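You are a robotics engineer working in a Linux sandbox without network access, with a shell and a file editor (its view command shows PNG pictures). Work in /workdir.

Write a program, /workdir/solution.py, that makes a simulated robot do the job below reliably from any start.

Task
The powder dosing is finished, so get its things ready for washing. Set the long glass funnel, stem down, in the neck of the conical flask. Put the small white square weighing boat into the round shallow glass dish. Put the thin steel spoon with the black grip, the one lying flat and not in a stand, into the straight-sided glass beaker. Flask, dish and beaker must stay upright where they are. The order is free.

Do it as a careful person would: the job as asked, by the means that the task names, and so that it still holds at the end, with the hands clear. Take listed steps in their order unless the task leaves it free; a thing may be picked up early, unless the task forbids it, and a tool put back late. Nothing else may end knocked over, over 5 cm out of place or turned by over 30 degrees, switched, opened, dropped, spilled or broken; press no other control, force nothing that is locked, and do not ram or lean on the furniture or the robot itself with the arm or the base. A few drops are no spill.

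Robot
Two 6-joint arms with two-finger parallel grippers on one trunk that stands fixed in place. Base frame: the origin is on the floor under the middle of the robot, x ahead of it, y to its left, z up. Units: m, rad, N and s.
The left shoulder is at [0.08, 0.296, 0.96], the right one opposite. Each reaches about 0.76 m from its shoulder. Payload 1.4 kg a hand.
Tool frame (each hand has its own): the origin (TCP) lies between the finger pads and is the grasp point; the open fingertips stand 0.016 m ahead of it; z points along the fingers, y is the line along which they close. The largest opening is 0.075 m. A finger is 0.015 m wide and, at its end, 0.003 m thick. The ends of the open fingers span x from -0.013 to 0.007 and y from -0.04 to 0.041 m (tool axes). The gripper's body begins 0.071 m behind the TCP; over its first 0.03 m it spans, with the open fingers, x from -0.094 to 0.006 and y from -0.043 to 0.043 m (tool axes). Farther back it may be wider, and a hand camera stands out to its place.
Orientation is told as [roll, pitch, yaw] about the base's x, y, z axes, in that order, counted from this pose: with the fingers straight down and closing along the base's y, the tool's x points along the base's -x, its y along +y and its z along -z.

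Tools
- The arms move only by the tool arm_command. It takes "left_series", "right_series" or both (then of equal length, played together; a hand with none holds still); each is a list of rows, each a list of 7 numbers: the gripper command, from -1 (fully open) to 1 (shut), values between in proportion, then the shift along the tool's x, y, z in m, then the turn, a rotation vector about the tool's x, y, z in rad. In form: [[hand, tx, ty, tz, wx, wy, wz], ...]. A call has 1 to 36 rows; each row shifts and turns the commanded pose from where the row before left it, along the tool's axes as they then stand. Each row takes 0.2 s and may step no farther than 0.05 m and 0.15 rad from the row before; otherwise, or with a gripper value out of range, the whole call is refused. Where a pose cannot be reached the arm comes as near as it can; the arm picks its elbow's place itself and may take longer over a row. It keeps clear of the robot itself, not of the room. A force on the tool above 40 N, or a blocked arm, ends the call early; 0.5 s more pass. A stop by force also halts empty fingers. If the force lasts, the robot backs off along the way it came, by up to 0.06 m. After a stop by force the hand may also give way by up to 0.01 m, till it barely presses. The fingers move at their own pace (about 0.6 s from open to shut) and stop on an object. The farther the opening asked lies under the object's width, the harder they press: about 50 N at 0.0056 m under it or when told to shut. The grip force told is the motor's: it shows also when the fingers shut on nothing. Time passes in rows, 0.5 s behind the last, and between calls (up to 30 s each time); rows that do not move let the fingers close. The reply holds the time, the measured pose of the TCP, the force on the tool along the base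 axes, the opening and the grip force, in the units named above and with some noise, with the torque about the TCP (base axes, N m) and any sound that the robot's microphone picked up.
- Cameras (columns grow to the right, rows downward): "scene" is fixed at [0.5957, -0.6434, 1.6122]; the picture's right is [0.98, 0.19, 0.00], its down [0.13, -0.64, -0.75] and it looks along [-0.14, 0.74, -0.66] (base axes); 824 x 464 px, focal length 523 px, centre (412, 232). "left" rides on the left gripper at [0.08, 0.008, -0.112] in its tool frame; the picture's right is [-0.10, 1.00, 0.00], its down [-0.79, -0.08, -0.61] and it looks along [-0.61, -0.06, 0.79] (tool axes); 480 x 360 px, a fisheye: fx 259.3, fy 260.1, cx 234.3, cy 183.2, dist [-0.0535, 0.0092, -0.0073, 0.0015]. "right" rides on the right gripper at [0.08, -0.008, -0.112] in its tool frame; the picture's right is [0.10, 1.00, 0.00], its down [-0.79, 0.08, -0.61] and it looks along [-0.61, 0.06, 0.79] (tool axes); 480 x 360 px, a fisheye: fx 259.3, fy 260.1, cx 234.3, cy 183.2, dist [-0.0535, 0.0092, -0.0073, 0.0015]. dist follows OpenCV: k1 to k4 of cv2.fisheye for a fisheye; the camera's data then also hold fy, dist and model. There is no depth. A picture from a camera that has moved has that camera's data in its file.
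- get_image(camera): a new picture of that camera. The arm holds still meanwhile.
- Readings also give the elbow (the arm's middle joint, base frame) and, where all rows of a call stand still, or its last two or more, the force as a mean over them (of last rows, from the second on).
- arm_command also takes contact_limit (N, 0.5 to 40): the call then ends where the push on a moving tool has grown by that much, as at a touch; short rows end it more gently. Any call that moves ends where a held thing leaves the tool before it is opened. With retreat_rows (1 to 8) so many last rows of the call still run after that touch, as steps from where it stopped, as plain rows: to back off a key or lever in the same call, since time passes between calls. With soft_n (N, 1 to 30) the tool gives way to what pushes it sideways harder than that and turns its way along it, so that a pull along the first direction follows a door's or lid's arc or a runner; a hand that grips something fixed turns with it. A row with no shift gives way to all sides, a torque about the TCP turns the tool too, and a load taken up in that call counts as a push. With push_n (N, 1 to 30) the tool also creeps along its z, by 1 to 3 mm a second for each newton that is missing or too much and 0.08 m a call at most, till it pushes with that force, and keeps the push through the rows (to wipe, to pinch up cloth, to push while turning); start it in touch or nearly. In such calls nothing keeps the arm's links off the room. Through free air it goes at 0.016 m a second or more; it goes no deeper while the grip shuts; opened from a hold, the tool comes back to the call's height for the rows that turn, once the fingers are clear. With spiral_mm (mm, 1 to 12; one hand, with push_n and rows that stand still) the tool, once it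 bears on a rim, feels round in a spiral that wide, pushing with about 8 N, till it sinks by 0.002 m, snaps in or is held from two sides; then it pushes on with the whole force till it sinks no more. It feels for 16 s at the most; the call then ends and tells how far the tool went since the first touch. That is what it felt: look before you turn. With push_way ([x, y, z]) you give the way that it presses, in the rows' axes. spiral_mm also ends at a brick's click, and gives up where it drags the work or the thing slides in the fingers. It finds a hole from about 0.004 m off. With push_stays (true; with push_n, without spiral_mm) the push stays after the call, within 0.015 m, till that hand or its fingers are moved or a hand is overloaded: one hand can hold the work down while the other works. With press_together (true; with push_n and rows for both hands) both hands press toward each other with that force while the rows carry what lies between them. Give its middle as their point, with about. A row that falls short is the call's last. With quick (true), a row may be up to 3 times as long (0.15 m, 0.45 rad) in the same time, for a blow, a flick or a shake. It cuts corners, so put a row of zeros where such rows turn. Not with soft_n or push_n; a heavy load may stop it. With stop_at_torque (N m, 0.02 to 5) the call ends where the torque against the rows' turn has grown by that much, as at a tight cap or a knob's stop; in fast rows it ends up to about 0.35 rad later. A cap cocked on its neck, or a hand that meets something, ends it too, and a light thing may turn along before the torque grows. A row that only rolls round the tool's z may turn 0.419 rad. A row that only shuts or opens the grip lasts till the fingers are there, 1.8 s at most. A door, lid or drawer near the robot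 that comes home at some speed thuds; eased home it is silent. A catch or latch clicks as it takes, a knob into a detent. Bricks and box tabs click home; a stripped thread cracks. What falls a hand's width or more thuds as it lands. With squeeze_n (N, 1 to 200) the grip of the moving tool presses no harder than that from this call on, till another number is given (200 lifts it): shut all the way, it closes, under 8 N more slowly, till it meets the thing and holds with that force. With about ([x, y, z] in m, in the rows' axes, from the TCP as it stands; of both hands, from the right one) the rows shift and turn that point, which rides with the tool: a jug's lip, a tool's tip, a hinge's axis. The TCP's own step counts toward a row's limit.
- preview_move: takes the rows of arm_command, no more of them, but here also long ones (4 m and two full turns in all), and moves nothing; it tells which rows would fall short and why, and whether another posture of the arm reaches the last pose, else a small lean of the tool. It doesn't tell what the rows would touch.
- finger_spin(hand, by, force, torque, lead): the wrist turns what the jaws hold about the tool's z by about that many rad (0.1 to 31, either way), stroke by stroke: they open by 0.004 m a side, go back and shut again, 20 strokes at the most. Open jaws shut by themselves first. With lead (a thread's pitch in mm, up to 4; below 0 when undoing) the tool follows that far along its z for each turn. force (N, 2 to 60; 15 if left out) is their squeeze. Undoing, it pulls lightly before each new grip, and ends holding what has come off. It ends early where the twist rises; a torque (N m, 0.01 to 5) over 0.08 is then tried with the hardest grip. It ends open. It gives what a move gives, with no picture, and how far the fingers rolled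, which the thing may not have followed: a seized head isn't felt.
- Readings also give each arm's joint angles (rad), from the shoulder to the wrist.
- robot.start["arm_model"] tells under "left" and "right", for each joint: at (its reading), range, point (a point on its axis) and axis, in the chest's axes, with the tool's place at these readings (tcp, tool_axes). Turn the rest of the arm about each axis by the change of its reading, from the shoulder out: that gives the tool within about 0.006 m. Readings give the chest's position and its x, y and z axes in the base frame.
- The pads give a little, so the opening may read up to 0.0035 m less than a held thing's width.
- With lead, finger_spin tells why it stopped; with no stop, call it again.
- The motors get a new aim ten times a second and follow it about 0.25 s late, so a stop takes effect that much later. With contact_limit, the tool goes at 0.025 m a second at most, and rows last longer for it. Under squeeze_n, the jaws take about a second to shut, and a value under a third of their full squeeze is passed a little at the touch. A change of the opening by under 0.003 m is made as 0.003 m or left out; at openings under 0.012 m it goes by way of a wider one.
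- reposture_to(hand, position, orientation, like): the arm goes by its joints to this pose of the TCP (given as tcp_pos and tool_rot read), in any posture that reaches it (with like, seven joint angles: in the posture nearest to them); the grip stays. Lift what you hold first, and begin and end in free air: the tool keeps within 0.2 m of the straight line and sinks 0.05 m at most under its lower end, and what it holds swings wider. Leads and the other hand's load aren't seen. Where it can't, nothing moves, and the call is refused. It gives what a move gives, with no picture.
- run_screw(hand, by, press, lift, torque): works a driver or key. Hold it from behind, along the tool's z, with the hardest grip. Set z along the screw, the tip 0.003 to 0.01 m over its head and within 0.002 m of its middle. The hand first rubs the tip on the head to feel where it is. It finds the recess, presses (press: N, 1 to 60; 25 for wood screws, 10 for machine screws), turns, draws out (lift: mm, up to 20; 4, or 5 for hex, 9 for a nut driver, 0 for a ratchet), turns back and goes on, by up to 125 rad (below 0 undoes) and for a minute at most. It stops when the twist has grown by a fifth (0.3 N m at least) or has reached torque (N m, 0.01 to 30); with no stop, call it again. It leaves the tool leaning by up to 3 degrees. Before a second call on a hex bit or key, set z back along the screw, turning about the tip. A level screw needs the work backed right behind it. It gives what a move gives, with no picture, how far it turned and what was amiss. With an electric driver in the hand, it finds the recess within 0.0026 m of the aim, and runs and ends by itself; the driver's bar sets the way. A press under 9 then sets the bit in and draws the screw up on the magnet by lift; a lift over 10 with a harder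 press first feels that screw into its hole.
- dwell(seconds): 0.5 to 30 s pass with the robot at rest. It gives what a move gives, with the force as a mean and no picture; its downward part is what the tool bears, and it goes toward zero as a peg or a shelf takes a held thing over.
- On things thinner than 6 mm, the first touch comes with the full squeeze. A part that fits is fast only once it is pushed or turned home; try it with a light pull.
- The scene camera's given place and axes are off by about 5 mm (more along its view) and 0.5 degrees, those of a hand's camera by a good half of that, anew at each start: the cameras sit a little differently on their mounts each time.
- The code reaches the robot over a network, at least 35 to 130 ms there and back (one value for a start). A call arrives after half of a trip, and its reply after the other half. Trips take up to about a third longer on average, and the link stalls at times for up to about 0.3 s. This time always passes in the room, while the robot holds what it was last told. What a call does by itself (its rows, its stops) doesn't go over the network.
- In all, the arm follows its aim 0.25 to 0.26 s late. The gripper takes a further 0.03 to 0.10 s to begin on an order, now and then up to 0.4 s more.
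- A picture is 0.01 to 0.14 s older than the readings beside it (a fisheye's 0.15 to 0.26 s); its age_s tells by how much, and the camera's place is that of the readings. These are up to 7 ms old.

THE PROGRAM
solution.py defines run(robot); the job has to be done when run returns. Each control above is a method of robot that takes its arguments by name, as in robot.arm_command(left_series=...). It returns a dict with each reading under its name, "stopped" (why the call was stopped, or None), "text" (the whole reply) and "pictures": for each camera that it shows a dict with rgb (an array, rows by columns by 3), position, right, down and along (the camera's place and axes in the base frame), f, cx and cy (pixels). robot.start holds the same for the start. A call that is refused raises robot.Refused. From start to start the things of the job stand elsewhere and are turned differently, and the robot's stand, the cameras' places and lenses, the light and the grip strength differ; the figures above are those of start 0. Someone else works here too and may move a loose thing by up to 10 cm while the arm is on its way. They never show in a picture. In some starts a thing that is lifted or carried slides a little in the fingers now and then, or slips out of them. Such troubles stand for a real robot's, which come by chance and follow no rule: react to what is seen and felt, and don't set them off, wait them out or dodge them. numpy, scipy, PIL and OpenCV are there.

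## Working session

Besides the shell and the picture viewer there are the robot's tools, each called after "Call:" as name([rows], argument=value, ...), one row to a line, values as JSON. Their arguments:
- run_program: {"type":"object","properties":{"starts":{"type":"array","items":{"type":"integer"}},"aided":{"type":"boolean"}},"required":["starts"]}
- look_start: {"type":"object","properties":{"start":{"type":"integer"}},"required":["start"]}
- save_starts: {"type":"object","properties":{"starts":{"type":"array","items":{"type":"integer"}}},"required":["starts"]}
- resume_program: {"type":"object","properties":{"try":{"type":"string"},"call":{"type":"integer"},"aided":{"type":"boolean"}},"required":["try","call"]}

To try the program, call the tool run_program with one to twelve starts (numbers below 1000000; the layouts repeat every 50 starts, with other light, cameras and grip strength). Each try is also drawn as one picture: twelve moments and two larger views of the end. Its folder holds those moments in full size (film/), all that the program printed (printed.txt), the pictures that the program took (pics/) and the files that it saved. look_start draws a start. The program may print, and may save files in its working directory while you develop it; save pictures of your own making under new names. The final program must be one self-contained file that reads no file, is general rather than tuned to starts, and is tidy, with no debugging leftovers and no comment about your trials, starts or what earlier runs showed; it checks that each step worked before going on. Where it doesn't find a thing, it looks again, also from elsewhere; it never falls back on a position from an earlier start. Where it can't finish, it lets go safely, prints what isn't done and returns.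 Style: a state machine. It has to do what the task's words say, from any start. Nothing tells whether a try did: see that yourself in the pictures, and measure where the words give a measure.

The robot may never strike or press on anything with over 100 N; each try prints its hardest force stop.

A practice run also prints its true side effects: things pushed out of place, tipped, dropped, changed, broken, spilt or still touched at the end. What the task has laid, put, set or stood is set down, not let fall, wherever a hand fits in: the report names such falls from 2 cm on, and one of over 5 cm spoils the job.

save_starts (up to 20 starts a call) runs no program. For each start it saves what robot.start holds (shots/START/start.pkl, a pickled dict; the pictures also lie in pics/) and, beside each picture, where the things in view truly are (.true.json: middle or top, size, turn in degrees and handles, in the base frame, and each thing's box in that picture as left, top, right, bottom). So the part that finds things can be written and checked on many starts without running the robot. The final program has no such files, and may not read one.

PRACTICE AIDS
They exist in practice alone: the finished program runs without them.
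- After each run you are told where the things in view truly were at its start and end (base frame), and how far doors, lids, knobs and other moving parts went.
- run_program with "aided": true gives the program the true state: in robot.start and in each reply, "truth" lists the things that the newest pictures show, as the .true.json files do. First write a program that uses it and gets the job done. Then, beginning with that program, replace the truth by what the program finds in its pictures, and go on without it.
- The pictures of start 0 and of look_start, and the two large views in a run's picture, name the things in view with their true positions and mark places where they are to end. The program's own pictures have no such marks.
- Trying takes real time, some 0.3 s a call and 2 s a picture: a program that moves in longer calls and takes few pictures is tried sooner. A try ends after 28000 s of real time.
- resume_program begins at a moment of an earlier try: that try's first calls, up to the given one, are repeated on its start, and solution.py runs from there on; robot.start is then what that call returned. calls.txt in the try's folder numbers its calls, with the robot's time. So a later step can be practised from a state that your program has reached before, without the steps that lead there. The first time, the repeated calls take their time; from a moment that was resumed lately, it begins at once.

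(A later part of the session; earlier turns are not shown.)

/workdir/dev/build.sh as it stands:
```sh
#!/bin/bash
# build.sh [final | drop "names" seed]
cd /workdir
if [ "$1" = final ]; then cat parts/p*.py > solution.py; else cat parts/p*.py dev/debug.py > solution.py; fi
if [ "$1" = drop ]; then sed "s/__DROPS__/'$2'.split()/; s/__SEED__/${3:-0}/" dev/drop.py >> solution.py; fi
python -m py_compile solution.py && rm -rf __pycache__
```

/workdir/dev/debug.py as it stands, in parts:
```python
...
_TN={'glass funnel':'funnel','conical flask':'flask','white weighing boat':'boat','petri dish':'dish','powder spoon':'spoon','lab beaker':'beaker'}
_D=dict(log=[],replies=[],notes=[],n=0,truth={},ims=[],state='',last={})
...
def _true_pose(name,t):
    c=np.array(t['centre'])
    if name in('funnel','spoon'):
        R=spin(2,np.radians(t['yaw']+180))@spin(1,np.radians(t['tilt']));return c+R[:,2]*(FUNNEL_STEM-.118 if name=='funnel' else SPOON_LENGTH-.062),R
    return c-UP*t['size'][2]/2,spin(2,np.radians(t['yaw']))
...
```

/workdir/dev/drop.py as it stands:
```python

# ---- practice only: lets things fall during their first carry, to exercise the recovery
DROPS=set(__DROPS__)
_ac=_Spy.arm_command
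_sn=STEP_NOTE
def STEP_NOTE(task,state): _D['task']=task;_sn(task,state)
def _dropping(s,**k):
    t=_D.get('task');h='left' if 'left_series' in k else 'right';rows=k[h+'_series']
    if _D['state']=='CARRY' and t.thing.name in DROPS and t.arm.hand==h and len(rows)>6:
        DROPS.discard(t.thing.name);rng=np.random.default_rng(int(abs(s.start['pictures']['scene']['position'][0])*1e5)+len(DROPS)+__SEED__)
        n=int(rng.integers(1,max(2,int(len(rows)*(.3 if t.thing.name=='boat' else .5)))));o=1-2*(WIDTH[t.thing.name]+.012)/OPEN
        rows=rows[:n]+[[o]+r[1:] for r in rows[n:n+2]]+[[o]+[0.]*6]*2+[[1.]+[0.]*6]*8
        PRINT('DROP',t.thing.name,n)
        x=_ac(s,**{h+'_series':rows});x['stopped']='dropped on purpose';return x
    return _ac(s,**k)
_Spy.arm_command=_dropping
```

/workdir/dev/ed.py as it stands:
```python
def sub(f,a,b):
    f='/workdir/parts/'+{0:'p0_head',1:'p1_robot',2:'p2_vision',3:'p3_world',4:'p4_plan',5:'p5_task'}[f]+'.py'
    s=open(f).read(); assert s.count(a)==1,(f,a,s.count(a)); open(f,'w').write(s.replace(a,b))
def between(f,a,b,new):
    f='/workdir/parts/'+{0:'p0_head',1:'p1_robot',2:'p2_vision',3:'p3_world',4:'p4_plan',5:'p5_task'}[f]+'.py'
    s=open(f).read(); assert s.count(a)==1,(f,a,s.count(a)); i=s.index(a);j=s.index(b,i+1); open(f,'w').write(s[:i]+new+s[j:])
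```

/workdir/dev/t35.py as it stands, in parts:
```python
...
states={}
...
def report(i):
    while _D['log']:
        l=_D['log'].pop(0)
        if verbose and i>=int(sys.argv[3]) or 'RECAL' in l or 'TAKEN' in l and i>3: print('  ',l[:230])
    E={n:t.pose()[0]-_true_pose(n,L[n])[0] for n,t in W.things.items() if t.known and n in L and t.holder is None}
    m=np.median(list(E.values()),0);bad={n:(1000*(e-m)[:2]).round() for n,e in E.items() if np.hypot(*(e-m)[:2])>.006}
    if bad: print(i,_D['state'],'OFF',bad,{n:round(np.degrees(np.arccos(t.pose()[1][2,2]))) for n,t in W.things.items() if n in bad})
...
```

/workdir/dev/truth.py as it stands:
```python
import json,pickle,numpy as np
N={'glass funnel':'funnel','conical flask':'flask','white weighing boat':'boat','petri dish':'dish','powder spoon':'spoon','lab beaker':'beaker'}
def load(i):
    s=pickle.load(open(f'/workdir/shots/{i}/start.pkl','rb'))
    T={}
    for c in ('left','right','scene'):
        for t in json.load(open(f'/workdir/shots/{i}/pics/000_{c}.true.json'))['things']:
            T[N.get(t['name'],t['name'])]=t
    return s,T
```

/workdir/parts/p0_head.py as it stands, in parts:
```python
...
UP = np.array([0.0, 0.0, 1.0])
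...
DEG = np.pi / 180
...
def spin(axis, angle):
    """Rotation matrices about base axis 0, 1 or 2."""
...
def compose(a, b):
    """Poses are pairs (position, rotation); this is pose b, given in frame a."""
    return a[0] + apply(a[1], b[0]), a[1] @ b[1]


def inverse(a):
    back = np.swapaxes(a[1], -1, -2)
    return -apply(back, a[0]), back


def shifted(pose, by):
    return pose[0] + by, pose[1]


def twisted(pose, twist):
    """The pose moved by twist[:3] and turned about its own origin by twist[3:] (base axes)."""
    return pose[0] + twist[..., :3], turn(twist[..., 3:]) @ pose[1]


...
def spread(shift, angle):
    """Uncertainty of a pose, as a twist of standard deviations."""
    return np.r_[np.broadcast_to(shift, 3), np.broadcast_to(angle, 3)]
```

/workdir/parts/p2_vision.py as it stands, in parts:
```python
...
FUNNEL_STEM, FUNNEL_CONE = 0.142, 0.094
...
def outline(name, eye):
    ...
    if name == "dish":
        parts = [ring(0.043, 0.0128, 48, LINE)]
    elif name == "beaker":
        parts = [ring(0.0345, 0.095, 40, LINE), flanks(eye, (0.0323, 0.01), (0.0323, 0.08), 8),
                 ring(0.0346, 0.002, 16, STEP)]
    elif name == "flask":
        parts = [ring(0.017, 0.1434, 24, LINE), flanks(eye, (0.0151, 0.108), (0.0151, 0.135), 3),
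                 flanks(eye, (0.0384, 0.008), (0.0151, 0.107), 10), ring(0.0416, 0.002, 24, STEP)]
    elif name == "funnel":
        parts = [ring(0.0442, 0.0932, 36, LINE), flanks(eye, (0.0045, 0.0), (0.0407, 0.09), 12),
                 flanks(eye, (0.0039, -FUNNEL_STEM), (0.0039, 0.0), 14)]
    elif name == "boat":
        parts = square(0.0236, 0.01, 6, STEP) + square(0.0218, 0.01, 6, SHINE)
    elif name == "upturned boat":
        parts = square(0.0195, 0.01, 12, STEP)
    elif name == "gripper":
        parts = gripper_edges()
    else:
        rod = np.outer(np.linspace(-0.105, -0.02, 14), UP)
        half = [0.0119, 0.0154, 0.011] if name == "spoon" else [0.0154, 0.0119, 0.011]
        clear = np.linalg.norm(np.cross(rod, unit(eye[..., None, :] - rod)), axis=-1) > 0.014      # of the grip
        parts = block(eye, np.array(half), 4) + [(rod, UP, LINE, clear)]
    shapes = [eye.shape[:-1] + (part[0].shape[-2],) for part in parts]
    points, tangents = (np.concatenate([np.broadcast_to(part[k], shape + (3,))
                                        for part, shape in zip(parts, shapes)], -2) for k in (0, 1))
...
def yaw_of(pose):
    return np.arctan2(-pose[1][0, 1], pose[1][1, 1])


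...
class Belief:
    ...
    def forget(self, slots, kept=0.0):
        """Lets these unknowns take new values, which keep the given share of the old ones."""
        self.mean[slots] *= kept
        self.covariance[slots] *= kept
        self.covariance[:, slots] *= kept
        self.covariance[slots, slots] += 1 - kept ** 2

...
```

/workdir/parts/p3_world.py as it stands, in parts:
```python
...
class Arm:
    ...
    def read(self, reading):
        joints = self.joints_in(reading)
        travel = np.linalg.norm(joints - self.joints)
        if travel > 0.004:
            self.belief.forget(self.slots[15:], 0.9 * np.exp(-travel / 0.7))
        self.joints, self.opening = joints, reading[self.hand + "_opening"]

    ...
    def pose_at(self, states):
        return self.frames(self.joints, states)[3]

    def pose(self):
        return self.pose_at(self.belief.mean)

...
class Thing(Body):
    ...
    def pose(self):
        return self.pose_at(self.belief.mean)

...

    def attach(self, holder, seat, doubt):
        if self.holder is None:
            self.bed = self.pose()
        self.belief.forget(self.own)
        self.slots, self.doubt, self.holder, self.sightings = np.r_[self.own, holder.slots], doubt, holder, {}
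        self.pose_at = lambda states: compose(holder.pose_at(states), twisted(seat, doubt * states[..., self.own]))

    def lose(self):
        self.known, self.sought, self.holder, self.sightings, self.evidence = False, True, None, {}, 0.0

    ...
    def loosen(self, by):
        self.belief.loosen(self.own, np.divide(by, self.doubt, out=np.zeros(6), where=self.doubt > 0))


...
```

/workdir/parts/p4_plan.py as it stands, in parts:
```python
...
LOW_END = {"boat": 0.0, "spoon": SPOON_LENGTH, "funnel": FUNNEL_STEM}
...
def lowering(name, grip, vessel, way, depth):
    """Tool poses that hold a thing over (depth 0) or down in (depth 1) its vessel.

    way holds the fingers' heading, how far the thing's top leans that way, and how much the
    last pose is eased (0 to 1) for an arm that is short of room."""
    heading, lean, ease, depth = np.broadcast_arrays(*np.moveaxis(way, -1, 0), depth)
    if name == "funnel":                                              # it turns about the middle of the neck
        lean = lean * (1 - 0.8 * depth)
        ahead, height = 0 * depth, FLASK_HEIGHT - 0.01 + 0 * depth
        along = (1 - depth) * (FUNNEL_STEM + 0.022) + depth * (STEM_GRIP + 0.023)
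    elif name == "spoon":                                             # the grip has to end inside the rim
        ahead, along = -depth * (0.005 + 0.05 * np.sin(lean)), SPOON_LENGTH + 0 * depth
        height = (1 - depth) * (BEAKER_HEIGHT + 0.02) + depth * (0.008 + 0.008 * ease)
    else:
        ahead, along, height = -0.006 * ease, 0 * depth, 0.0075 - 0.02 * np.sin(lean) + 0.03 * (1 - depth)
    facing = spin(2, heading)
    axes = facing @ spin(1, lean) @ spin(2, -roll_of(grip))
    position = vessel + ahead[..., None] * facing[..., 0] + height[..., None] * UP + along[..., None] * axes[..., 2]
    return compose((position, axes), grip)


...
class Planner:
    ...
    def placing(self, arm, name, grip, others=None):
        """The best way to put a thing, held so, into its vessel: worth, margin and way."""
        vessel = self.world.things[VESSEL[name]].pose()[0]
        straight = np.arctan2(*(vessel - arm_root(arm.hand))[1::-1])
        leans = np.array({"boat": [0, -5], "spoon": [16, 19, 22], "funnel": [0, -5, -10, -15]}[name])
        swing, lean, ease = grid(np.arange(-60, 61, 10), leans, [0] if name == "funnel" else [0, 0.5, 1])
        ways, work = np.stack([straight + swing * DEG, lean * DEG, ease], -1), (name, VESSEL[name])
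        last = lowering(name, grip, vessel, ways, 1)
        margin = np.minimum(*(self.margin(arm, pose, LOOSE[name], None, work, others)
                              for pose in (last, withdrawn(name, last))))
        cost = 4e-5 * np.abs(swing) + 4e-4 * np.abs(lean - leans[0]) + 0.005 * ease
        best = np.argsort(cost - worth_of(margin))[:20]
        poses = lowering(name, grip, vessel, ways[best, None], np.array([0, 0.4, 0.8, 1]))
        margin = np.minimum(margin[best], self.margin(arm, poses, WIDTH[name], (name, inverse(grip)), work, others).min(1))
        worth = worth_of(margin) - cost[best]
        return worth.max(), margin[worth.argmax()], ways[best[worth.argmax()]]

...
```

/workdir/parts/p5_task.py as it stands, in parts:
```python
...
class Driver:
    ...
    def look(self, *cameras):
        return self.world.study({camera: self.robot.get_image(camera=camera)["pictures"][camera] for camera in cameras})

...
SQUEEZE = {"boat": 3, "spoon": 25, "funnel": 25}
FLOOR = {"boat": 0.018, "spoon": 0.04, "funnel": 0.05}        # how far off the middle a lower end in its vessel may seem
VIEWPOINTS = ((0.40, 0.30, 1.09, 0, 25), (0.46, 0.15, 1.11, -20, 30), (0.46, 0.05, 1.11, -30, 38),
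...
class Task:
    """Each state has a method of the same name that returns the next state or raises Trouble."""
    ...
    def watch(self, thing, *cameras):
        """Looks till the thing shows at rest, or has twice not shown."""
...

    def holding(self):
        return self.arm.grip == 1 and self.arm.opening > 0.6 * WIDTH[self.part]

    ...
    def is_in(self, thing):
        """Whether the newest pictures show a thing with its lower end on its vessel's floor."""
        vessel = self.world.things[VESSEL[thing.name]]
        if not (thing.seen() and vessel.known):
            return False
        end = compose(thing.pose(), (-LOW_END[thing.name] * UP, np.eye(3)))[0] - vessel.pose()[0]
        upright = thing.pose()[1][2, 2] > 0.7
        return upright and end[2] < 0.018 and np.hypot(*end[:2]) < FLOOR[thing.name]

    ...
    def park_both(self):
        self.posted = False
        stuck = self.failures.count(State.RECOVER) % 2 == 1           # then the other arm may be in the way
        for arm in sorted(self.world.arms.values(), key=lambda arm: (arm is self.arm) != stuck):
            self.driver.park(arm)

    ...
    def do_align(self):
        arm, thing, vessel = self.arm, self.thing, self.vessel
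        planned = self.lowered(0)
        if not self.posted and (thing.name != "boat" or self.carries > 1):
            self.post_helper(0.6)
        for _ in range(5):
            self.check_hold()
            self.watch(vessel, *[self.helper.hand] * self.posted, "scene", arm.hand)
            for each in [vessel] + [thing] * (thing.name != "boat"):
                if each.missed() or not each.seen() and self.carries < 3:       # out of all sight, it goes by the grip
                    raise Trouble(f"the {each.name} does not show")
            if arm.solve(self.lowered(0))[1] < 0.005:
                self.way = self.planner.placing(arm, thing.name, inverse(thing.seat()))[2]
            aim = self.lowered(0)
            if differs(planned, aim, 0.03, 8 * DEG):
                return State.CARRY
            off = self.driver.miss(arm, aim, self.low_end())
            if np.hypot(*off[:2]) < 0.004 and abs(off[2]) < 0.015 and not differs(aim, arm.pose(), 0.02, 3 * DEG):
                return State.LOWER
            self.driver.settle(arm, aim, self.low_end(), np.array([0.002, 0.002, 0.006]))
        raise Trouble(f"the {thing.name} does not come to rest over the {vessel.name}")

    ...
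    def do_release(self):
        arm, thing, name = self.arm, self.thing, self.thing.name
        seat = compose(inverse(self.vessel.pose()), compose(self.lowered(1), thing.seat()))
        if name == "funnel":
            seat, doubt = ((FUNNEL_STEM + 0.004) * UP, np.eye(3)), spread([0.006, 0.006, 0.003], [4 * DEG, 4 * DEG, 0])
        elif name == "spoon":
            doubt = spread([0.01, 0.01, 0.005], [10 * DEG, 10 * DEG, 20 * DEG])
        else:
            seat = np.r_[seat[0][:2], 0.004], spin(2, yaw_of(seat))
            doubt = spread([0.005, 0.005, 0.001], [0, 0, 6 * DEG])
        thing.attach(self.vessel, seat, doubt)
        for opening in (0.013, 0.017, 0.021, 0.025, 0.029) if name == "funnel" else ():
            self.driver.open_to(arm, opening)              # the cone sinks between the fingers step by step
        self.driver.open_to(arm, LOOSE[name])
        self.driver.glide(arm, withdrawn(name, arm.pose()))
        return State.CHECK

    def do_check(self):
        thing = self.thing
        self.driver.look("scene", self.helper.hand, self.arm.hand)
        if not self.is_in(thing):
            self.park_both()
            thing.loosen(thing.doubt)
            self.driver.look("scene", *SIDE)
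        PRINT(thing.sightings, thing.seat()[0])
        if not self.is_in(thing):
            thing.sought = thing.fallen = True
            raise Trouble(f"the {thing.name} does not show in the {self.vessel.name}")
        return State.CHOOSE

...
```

View /workdir/dev/z.png

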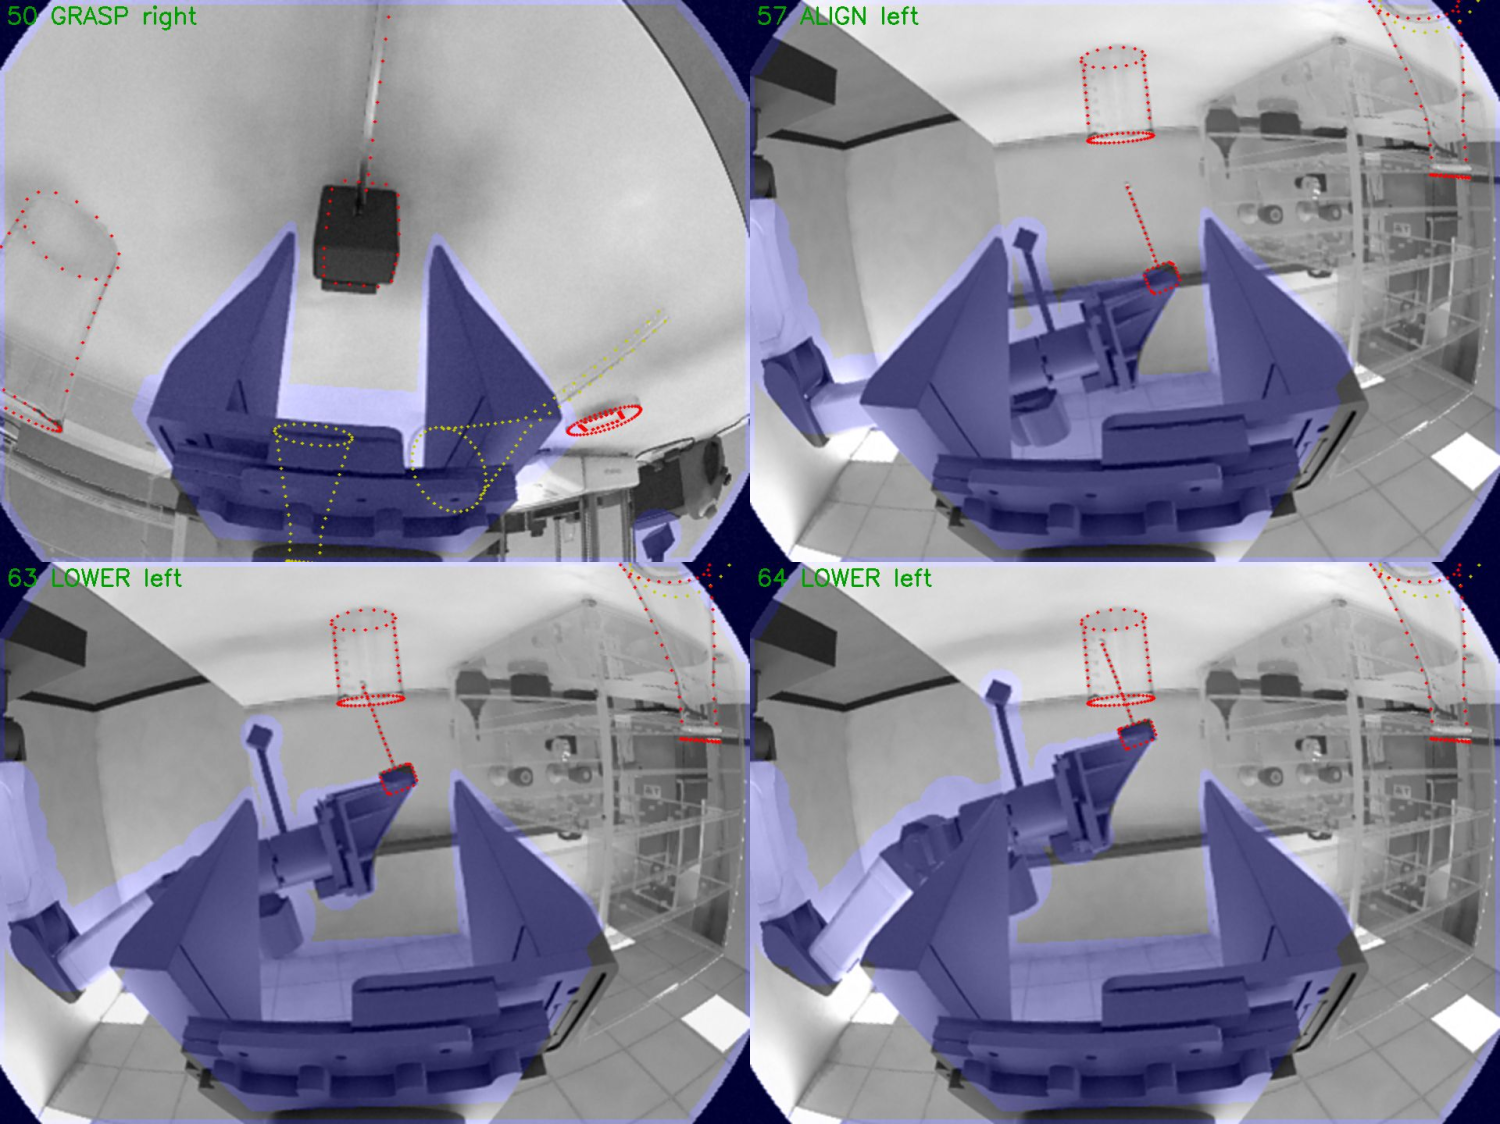

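```bash
cd /workdir/dev; cat > e_.py <<'E'
from ed import *
between(3,"    def attach(self, holder, seat, doubt):","    def lose(self):",'''    def attach(self, holder, seat, doubt, pivot=0.0):
        """Seats the thing in a holder; in doubt, it turns about the point of its z axis at pivot."""
        if self.holder is None:
            self.bed = self.pose()
        self.belief.forget(self.own)
        self.slots, self.doubt, self.holder, self.sightings = np.r_[self.own, holder.slots], doubt, holder, {}
        seat, back = compose(seat, (pivot * UP, np.eye(3))), (-pivot * UP, np.eye(3))
        self.pose_at = lambda states: compose(holder.pose_at(states),
                                              compose(twisted(seat, doubt * states[..., self.own]), back))

''')
between(5,"        if name == \"funnel\":\n            seat, doubt = ((FUNNEL","        for opening in (0.013",'''        if name == "funnel":
            thing.attach(self.vessel, ((FUNNEL_STEM + 0.004) * UP, np.eye(3)),
                         spread([0.006, 0.006, 0.003], [4 * DEG, 4 * DEG, 0]))
        elif name == "spoon":
            thing.attach(self.vessel, shifted(seat, -0.004 * UP), spread([0.007, 0.007, 0.004], 20 * DEG), -0.05)
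        else:
            thing.attach(self.vessel, (np.r_[seat[0][:2], 0.004], spin(2, yaw_of(seat))),
                         spread([0.005, 0.005, 0.001], [0, 0, 6 * DEG]))
''')
sub(5,'''FLOOR = {"boat": 0.018, "spoon": 0.04, "funnel": 0.05}        # how far off the middle a lower end in its vessel may seem''',
'''INSIDE = {"boat": (0.018, 0.018), "spoon": (0.04, 0.035), "funnel": (0.05, 0.018)}      # radius and height of lower ends''')
sub(5,'''        upright = thing.pose()[1][2, 2] > 0.7
        return upright and end[2] < 0.018 and np.hypot(*end[:2]) < FLOOR[thing.name]''','''        radius, height = INSIDE[thing.name]
        return thing.pose()[1][2, 2] > 0.65 and end[2] < height and np.hypot(*end[:2]) < radius''')
sub(5,"with its lower end on its vessel's floor","standing with its lower end down in its vessel")
sub(4,'"spoon": [16, 19, 22]','"spoon": [19, 16, 22]')
sub(4,"-depth * (0.005 + 0.05 * np.sin(lean))","-depth * (0.012 + 0.032 * np.sin(lean))")
E
python3 e_.py; cat t35.py; sed -n 120,200p ../parts/p2_vision.py
```

```text
"""open-loop perception on recorded runs: t35.py RUN [last call]; things are lost/fallen or put in vessels by the log's states"""
import sys,os,re,glob,pickle,cv2,numpy as np,time
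name=sys.argv[1];upto=int(sys.argv[2]) if len(sys.argv)>2 else 10**6;verbose=len(sys.argv)>3
d=sorted(glob.glob(f'/workdir/runs/{name}'))[-1];start,rep=pickle.load(open(d+'/log.pkl','rb'))
os.makedirs('/tmp/ol/'+name,exist_ok=True);os.chdir('/tmp/ol/'+name)
G={};exec(compile(open('/workdir/solution.py').read(),'sol','exec'),G);globals().update({k:v for k,v in G.items() if not k.startswith('__')})
states={}
for l in open(d+'/log.txt'):
    if l.startswith('=='): states.setdefault(int(l.split()[-1]),[]).append(l.split()[1])
class R: pass
R.start=start;W=World(R);t0=time.time();L={}
def report(i):
    while _D['log']:
        l=_D['log'].pop(0)
        if verbose and i>=int(sys.argv[3]) or 'RECAL' in l or 'TAKEN' in l and i>3: print('  ',l[:230])
    E={n:t.pose()[0]-_true_pose(n,L[n])[0] for n,t in W.things.items() if t.known and n in L and t.holder is None}
    m=np.median(list(E.values()),0);bad={n:(1000*(e-m)[:2]).round() for n,e in E.items() if np.hypot(*(e-m)[:2])>.006}
    if bad: print(i,_D['state'],'OFF',bad,{n:round(np.degrees(np.arccos(t.pose()[1][2,2]))) for n,t in W.things.items() if n in bad})
W.study({'scene':start['pictures']['scene']})
for a in W.arms.values(): W.calibrate_mount(a,start['pictures'][a.hand])
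pics={};held=None
for i,(k,a,x) in enumerate(rep[:upto]+[('end',0,0)]):
    if pics and (k!='get_image' or a['camera'] in pics or i in states): W.study(pics);pics={};report(i)
    for s in states.get(i,[]):
        _D['state']=s
        if s=='LIFT':
            arm=min(W.arms.values(),key=lambda a:a.pose()[0][2]);held=min((W.things[n] for n in VESSEL if W.things[n].known),key=lambda t:np.linalg.norm(t.pose()[0]-arm.pose()[0]));held.lose();held.sought=False
        if s=='RECOVER' and held: held.sought=held.fallen=True;held=None
        if s=='CHECK': held=None
    if k=='arm_command':
        for arm in W.arms.values(): arm.read(x)
    elif k=='get_image':
        p=x['pictures'][a['camera']];p['rgb']=cv2.imdecode(p['rgb'],1);pics[a['camera']]=p;L.update({_TN.get(t['name']):t for t in x.get('truth',[])})
print(name,'done',round(time.time()-t0))
    """All unknowns as one Gaussian; each is a deviation in units of its first spread."""

    def __init__(self):
        self.mean, self.covariance = np.zeros(0), np.zeros((0, 0))

    def claim(self, count):
        slots = np.arange(count) + len(self.mean)
        self.mean, self.covariance = np.pad(self.mean, (0, count)), np.pad(self.covariance, (0, count))
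        self.forget(slots)
        return slots

    def forget(self, slots, kept=0.0):
        """Lets these unknowns take new values, which keep the given share of the old ones."""
        self.mean[slots] *= kept
        self.covariance[slots] *= kept
        self.covariance[:, slots] *= kept
        self.covariance[slots, slots] += 1 - kept ** 2

    def loosen(self, slots, by):
        self.covariance[slots, slots] += np.square(by)

    @contextlib.contextmanager
    def supposing(self):
        """What is taken in meanwhile is dropped again."""
        saved = self.mean.copy(), self.covariance.copy()
        yield
        self.mean, self.covariance = saved

    def draws(self, slots, count, rng):
        """Random states in which these slots vary; the first one is the mean."""
        root = np.linalg.cholesky(self.covariance[np.ix_(slots, slots)] + 1e-12 * np.eye(len(slots)))
        states = np.tile(self.mean, (count, 1))
        states[1:, slots] += 1.2 * rng.normal(size=(count - 1, len(slots))) @ root.T
        return states

    def fit(self, pairs, start=None, windows=(3, 2.5, 2, 1.5, 1.5, 1), keep=False):
        """The state in which outlines and pictures of the (view, thing) pairs agree best, and
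        how unlikely it was beforehand. With keep, the belief takes it in."""
        bodies = list({id(body): body for pair in pairs for body in pair}.values())
        slots = np.unique(np.concatenate([body.slots for body in bodies]))
        before = np.linalg.inv(self.covariance[np.ix_(slots, slots)])
        state = (self.mean if start is None else start).copy()
        nudges = np.zeros((len(slots) + 1, len(state)))
        nudges[1 + np.arange(len(slots)), slots] = 1e-4
        for window in windows:
            poses, twists = {}, {}
            for body in bodies:
                p, r = body.pose_at(state + nudges)
                change = r[1:] @ r[0].T
                poses[id(body)] = p[0], r[0]
                twists[id(body)] = np.c_[p[1:] - p[0], change[:, 2, 1], change[:, 0, 2], change[:, 1, 0]].T / 1e-4
            normal, pull = before.copy(), before @ (self.mean - state)[slots]
            for view, thing in pairs:
                offsets, weights, slopes, points = view.offsets(thing.shape, poses[id(thing)], poses[id(view)], window)
                jacobian = sum(sign * np.hstack([slopes, np.cross(points - poses[id(body)][0], slopes)])
                               @ twists[id(body)] for body, sign in ((thing, 1), (view, -1)))
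                normal += jacobian.T @ (jacobian * weights[:, None])
                pull += jacobian.T @ (weights * offsets)
            state[slots] += np.linalg.solve(normal, pull)
        step = (state - self.mean)[slots]
        if keep:
            gain = self.covariance[:, slots] @ before
            self.mean = self.mean + gain @ step
            self.covariance -= gain @ (self.covariance[np.ix_(slots, slots)] - np.linalg.inv(normal)) @ gain.T
            self.covariance = (self.covariance + self.covariance.T) / 2
        return state, step @ before @ step


class Body:
    """Something with an uncertain pose: pose_at(states) depends on these slots of the state."""

    def __init__(self, name, slots, pose_at):
        self.name, self.shape, self.slots, self.pose_at = name, name, slots, pose_at


def camera_pose(picture):
    axes = np.array([picture["right"], picture["down"], picture["along"]], float).T
    return np.array(picture["position"], float), Rotation.from_matrix(axes).as_matrix()


class View(Body):
```

```bash
cd /workdir/dev; ./build.sh; python3 - <<'E'
s=open('t35.py').read()
s=s.replace("        if s=='CHECK': held=None\n","""        if s=='RELEASE' and held and held.name=='spoon':
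            T={_TN.get(t['name']):t for t in rep[i-1][2]['truth']};L.update(T);b=_true_pose('beaker',L['beaker']);t=L['spoon']
            arm=max(W.arms.values(),key=lambda a:-np.linalg.norm(a.pose()[0]-t['centre']));h=np.arctan2(arm.pose()[1][1,2],arm.pose()[1][0,2])
            Rm=spin(2,h)@spin(1,t['tilt']*DEG);V=W.things['beaker'];p=V.pose()[0]+np.array(t['centre'])-b[0]+.05*Rm[:,2]
            held.known=True;held.shape='spoon';held.attach(V,shifted(compose(inverse(V.pose()),(p,Rm)),-.004*UP),spread([.007,.007,.004],20*DEG),-.05);watch=3
        if s=='CHECK': held=None
""")
s=s.replace("pics={};report(i)","pics={};spoon(i)").replace("pics={};held=None","""pics={};held=None;watch=0
def spoon(i):
    global watch
    t=W.things['spoon'];_D['log'].clear()
    if watch and t.holder:
        watch-=1;K=Task.__new__(Task);K.world=W;e=compose(t.pose(),(-LOW_END['spoon']*UP,np.eye(3)))[0]-t.holder.pose()[0]
        print(name,i,_D['state'],K.is_in(t),{k:round(float(v),2) for k,v in t.sightings.items()},(1000*e).round(),'tilt',round(np.degrees(np.arccos(t.pose()[1][2,2]))),L['spoon']['tilt'],flush=True)
        if not watch: sys.exit()
""")
open('t44.py','w').write(s)
E
for r in 018_start28 006_start2 018_start13 018_start38 018_start7 018_start74 017_start24 017_start5; do echo $r; done | xargs -P2 -n1 timeout 250 python3 t44.py
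```

```text
006_start2 73 CHECK True {'right': 0.22, 'left': 0.15} [-32. -16.  21.] tilt 41 37
006_start2 78 APPROACH True {'left': 0.16, 'scene': 0.12} [-32. -16.  19.] tilt 40 37
006_start2 83 GRASP True {'left': 0.16} [-31. -16.  18.] tilt 39 37
018_start13 79 CHECK True {'scene': 0.23, 'left': 0.33, 'right': 0.34} [-26.  -3.   3.] tilt 23 25
018_start13 84 PREPARE True {'scene': 0.21, 'left': 0.19} [-26.  -3.   3.] tilt 23 25
018_start28 139 CHECK True {'scene': 0.25, 'left': 0.33, 'right': 0.27} [24. 12. 16.] tilt 35 37
018_start13 88 APPROACH True {'scene': 0.33} [-25.  -3.   3.] tilt 23 25
018_start28 145 CHECK True {'scene': 0.34, 'left': 0.29, 'right': 0.33} [24. 13. 17.] tilt 35 37
018_start28 148 SURVEY True {'scene': 0.34, 'left': 0.29, 'right': 0.33} [24. 13. 17.] tilt 36 37
018_start7 95 CHECK True {'scene': 0.24, 'left': 0.31, 'right': 0.23} [-28.   4.   2.] tilt 23 23
018_start7 99 PREPARE True {'scene': 0.23} [-28.   3.   2.] tilt 23 23
018_start7 101 PREPARE True {'right': 0.36} [-27.   4.   4.] tilt 23 23
018_start74 81 CHECK True {'scene': 0.25, 'left': 0.23, 'right': 0.23} [-20. -20.   5.] tilt 24 24
018_start74 85 PREPARE True {'scene': 0.23} [-20. -19.   5.] tilt 24 24
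018_start74 87 PREPARE True {'left': 0.31} [-20. -19.   5.] tilt 24 24
017_start24 71 CHECK True {'scene': 0.15, 'right': 0.21, 'left': 0.08} [32. 11.  0.] tilt 17 23
017_start24 75 PREPARE True {'scene': 0.13} [32. 11.  0.] tilt 17 23
017_start24 77 PREPARE True {'left': 0.18} [33. 11.  0.] tilt 17 23
017_start5 124 CHECK True {'scene': 0.29, 'left': 0.29, 'right': 0.29} [ 1. 29.  3.] tilt 24 24
017_start5 128 PREPARE True {'scene': 0.27} [ 2. 28.  4.] tilt 24 24
017_start5 130 PREPARE True {'left': 0.33} [ 2. 28.  4.] tilt 24 24Traceback (most recent call last):
  File "/workdir/dev/t44.py", line 35, in <module>
    arm=min(W.arms.values(),key=lambda a:a.pose()[0][2]);held=min((W.things[n] for n in VESSEL if W.things[n].known),key=lambda t:np.linalg.norm(t.pose()[0]-arm.pose()[0]));held.lose();held.sought=False
                                                              ~~~^^^^^^^^^^^^^^^^^^^^^^^^^^^^^^^^^^^^^^^^^^^^^^^^^^^^^^^^^^^^^^^^^^^^^^^^^^^^^^^^^^^^^^^^^^^^^^^^^^^^^^^^^^^
ValueError: min() iterable argument is empty
```

```bash
cd /workdir/dev; ls /tmp/ol/017_start24 | tail -8; python3 - <<'E'
import cv2,glob,numpy as np
f=sorted(glob.glob('/tmp/ol/017_start24/v*.jpg'))[-7:-3]
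ims=[cv2.resize(cv2.imread(x),(750,562) if cv2.imread(x).shape[1]<1000 else (998,562))[:,-750:] for x in f]
cv2.imwrite('z.png',np.vstack([np.hstack(ims[:2]),np.hstack(ims[2:])]))
E
grep -n "RELEASE" -A8 ../runs/017_start24/log.txt | sed -n 10,20p | cut -c1-150
```

```text
v028.jpg
v029.jpg
v030.jpg
v031.jpg
v032.jpg
v033.jpg
v034.jpg
v035.jpg
--
98:== RELEASE call 66
99-   r 2 d0.0 t 111.3 o 0.05 0.1 z 1.0482
100-   r 11 d67.7 t 114.1 o 0.05 0.1 z 1.0635 short 3 61  miss [ 0.3 -0.3 -3.9  0.2  0.1  0. ]
101-== CHECK call 68
102-v31 scene bea .44(.3) fun .47 fla .53 dis .55 spo .57(.4) boa .59 |
103-v32 left bea .30 fla .47(.8) spo .49(.9) |
104-v33 right bea .31(.7) spo .47(.8) |
105-{'scene': np.float64(0.32311586051743535), 'left': np.float64(0.24033643521832504), 'right': np.float64(0.22091694183388372)} [ 0.0153 -0.0162  0.
106-== CHOOSE call 71
```

View /workdir/dev/z.png

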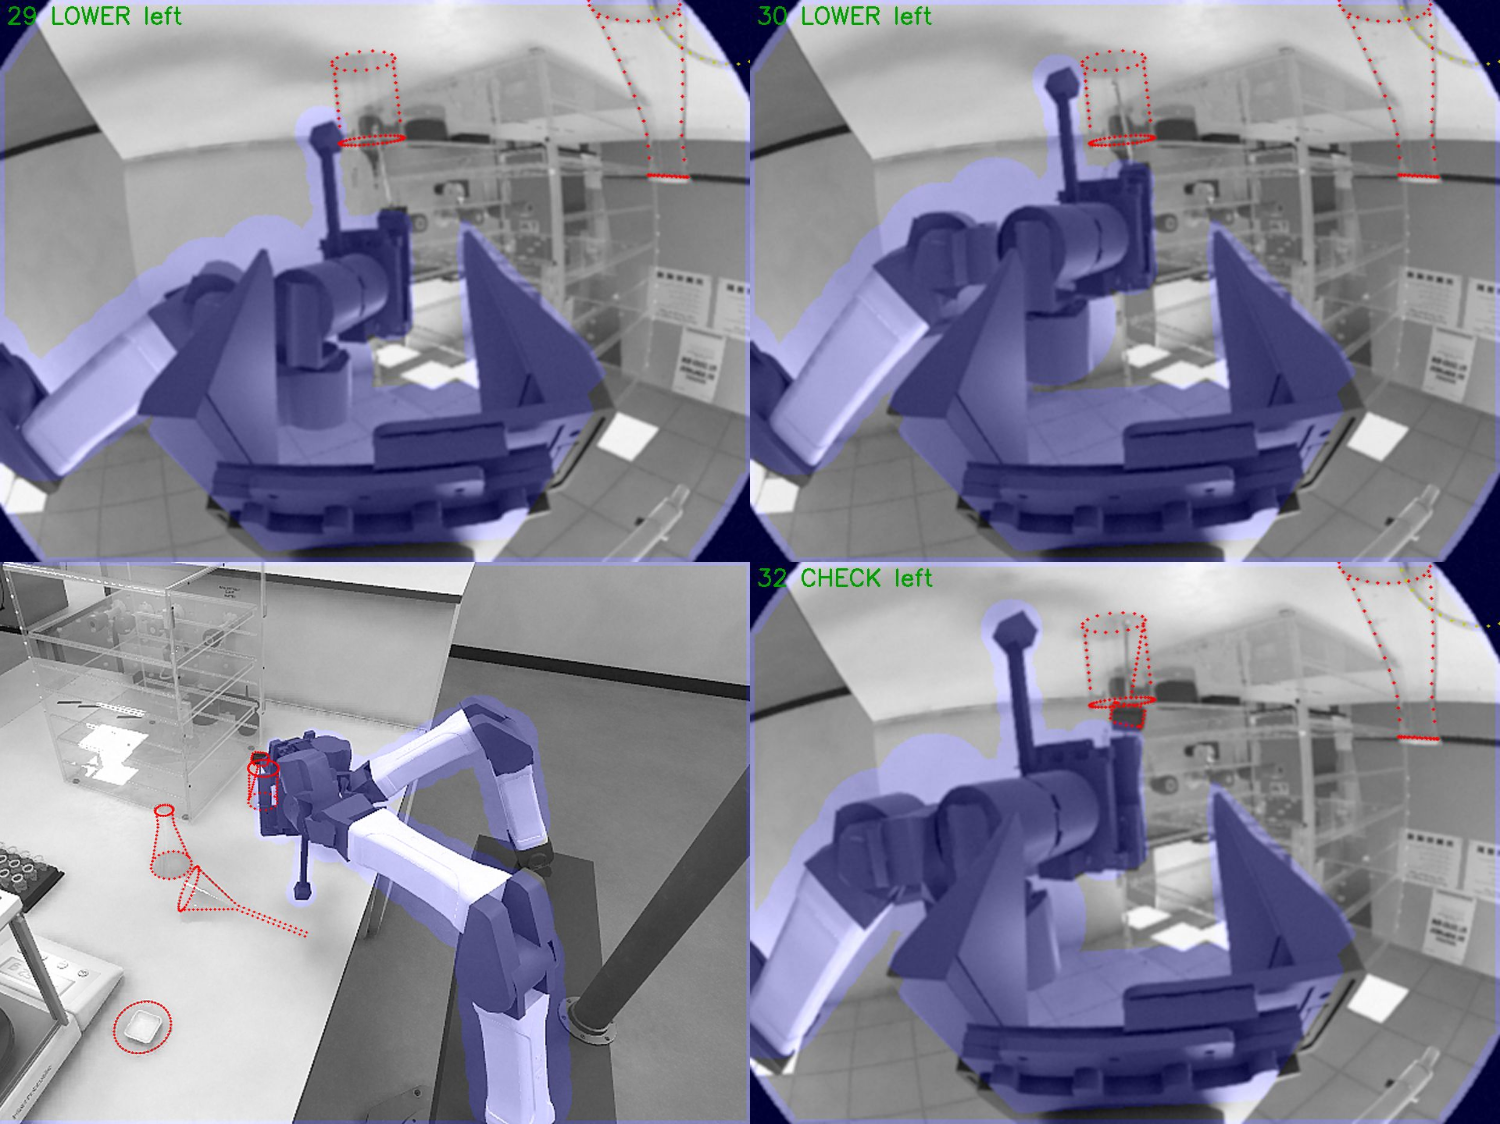

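```bash
cd /workdir/dev; cat > e_.py <<'E'
from ed import *
sub(5,"spread([0.007, 0.007, 0.004], 20 * DEG), -0.05)","spread([0.005, 0.005, 0.003], 12 * DEG), -0.05)")
sub(5,'''        self.driver.look("scene", self.helper.hand, self.arm.hand)
        if not self.is_in(thing):
            self.park_both()
            thing.loosen(thing.doubt)''','''        self.driver.look(*self.cameras())
        if not self.is_in(thing):
            self.park_both()
            thing.loosen(2 * thing.doubt)''')
sub(5,'''self.watch(vessel, *[self.helper.hand] * self.posted, "scene", arm.hand)''','''self.watch(vessel, *self.cameras())''')
sub(5,'''    def holding(self):''','''    def cameras(self):
        """The cameras that face the vessel, the best first."""
        return [self.helper.hand] * self.posted + ["scene", self.arm.hand]

    def holding(self):''')
E
python3 e_.py; ./build.sh; sed -i 's/spread(\[.007,.007,.004\],20\*DEG)/spread([.005,.005,.003],12*DEG)/; s/W.study(pics);pics={};spoon/W.study(dict(sorted(pics.items(),key=lambda p:p[0]!="left")) if watch==3 else pics);pics={};spoon/; s/        if not watch: sys.exit()/        if not K.is_in(t): t.loosen(2*t.doubt)\n        if watch<2: sys.exit()/' t44.py
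for r in 018_start28  018_start13 017_start24 006_start2; do echo $r; done | xargs -P2 -n1 timeout 250 python3 t44.py 2>&1 | grep -v "^ \|Trace"
```

```text
018_start13 79 CHECK True {'left': 0.3, 'scene': 0.23, 'right': 0.35} [-26.  -3.   4.] tilt 24 25
018_start13 84 PREPARE True {'scene': 0.21, 'left': 0.19} [-26.  -3.   3.] tilt 24 25
017_start24 71 CHECK True {'left': 0.25, 'scene': 0.24, 'right': 0.23} [-3. 31. 10.] tilt 27 23
017_start24 75 PREPARE True {'scene': 0.24} [-4. 31.  9.] tilt 27 23
018_start28 139 CHECK True {'left': 0.32, 'scene': 0.24, 'right': 0.07} [ 27. -13.  11.] tilt 32 37
018_start28 145 CHECK True {'scene': 0.34, 'left': 0.19, 'right': 0.1} [ 27. -11.  11.] tilt 32 37
006_start2 73 CHECK False {'left': 0.23, 'right': 0.02} [-49.  -9.  17.] tilt 36 37
006_start2 78 APPROACH True {'scene': 0.3, 'left': 0.19} [-27. -13.  19.] tilt 36 37
```

```bash
cd /workdir/dev; cat build.sh; cat drop*.py; ./build.sh drop "funnel" 1; timeout 300 python3 smoke.py 3 2>&1 | tail -5
```

```text
#!/bin/bash
# build.sh [final | drop "names" seed]
cd /workdir
if [ "$1" = final ]; then cat parts/p*.py > solution.py; else cat parts/p*.py dev/debug.py > solution.py; fi
if [ "$1" = drop ]; then sed "s/__DROPS__/'$2'.split()/; s/__SEED__/${3:-0}/" dev/drop.py >> solution.py; fi
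python -m py_compile solution.py && rm -rf __pycache__

# ---- practice only: lets things fall during their first carry, to exercise the recovery
DROPS=set(__DROPS__)
_ac=_Spy.arm_command
_sn=STEP_NOTE
def STEP_NOTE(task,state): _D['task']=task;_sn(task,state)
def _dropping(s,**k):
    t=_D.get('task');h='left' if 'left_series' in k else 'right';rows=k[h+'_series']
    if _D['state']=='CARRY' and t.thing.name in DROPS and t.arm.hand==h and len(rows)>6:
        DROPS.discard(t.thing.name);rng=np.random.default_rng(int(abs(s.start['pictures']['scene']['position'][0])*1e5)+len(DROPS)+__SEED__)
        n=int(rng.integers(1,max(2,int(len(rows)*(.3 if t.thing.name=='boat' else .5)))));o=1-2*(WIDTH[t.thing.name]+.012)/OPEN
        rows=rows[:n]+[[o]+r[1:] for r in rows[n:n+2]]+[[o]+[0.]*6]*2+[[1.]+[0.]*6]*8
        PRINT('DROP',t.thing.name,n)
        x=_ac(s,**{h+'_series':rows});x['stopped']='dropped on purpose';return x
    return _ac(s,**k)
_Spy.arm_command=_dropping
Could not bring the thing over its vessel: the left arm stopped: dropped on purpose
The boat is in the dish.
The spoon is in the beaker.
The funnel is in the flask.
3 t 132 elbow 0.77 real 6
```

```bash
cd /workdir/dev; ./build.sh drop "funnel boat" 1
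```

```text
(no output)
```

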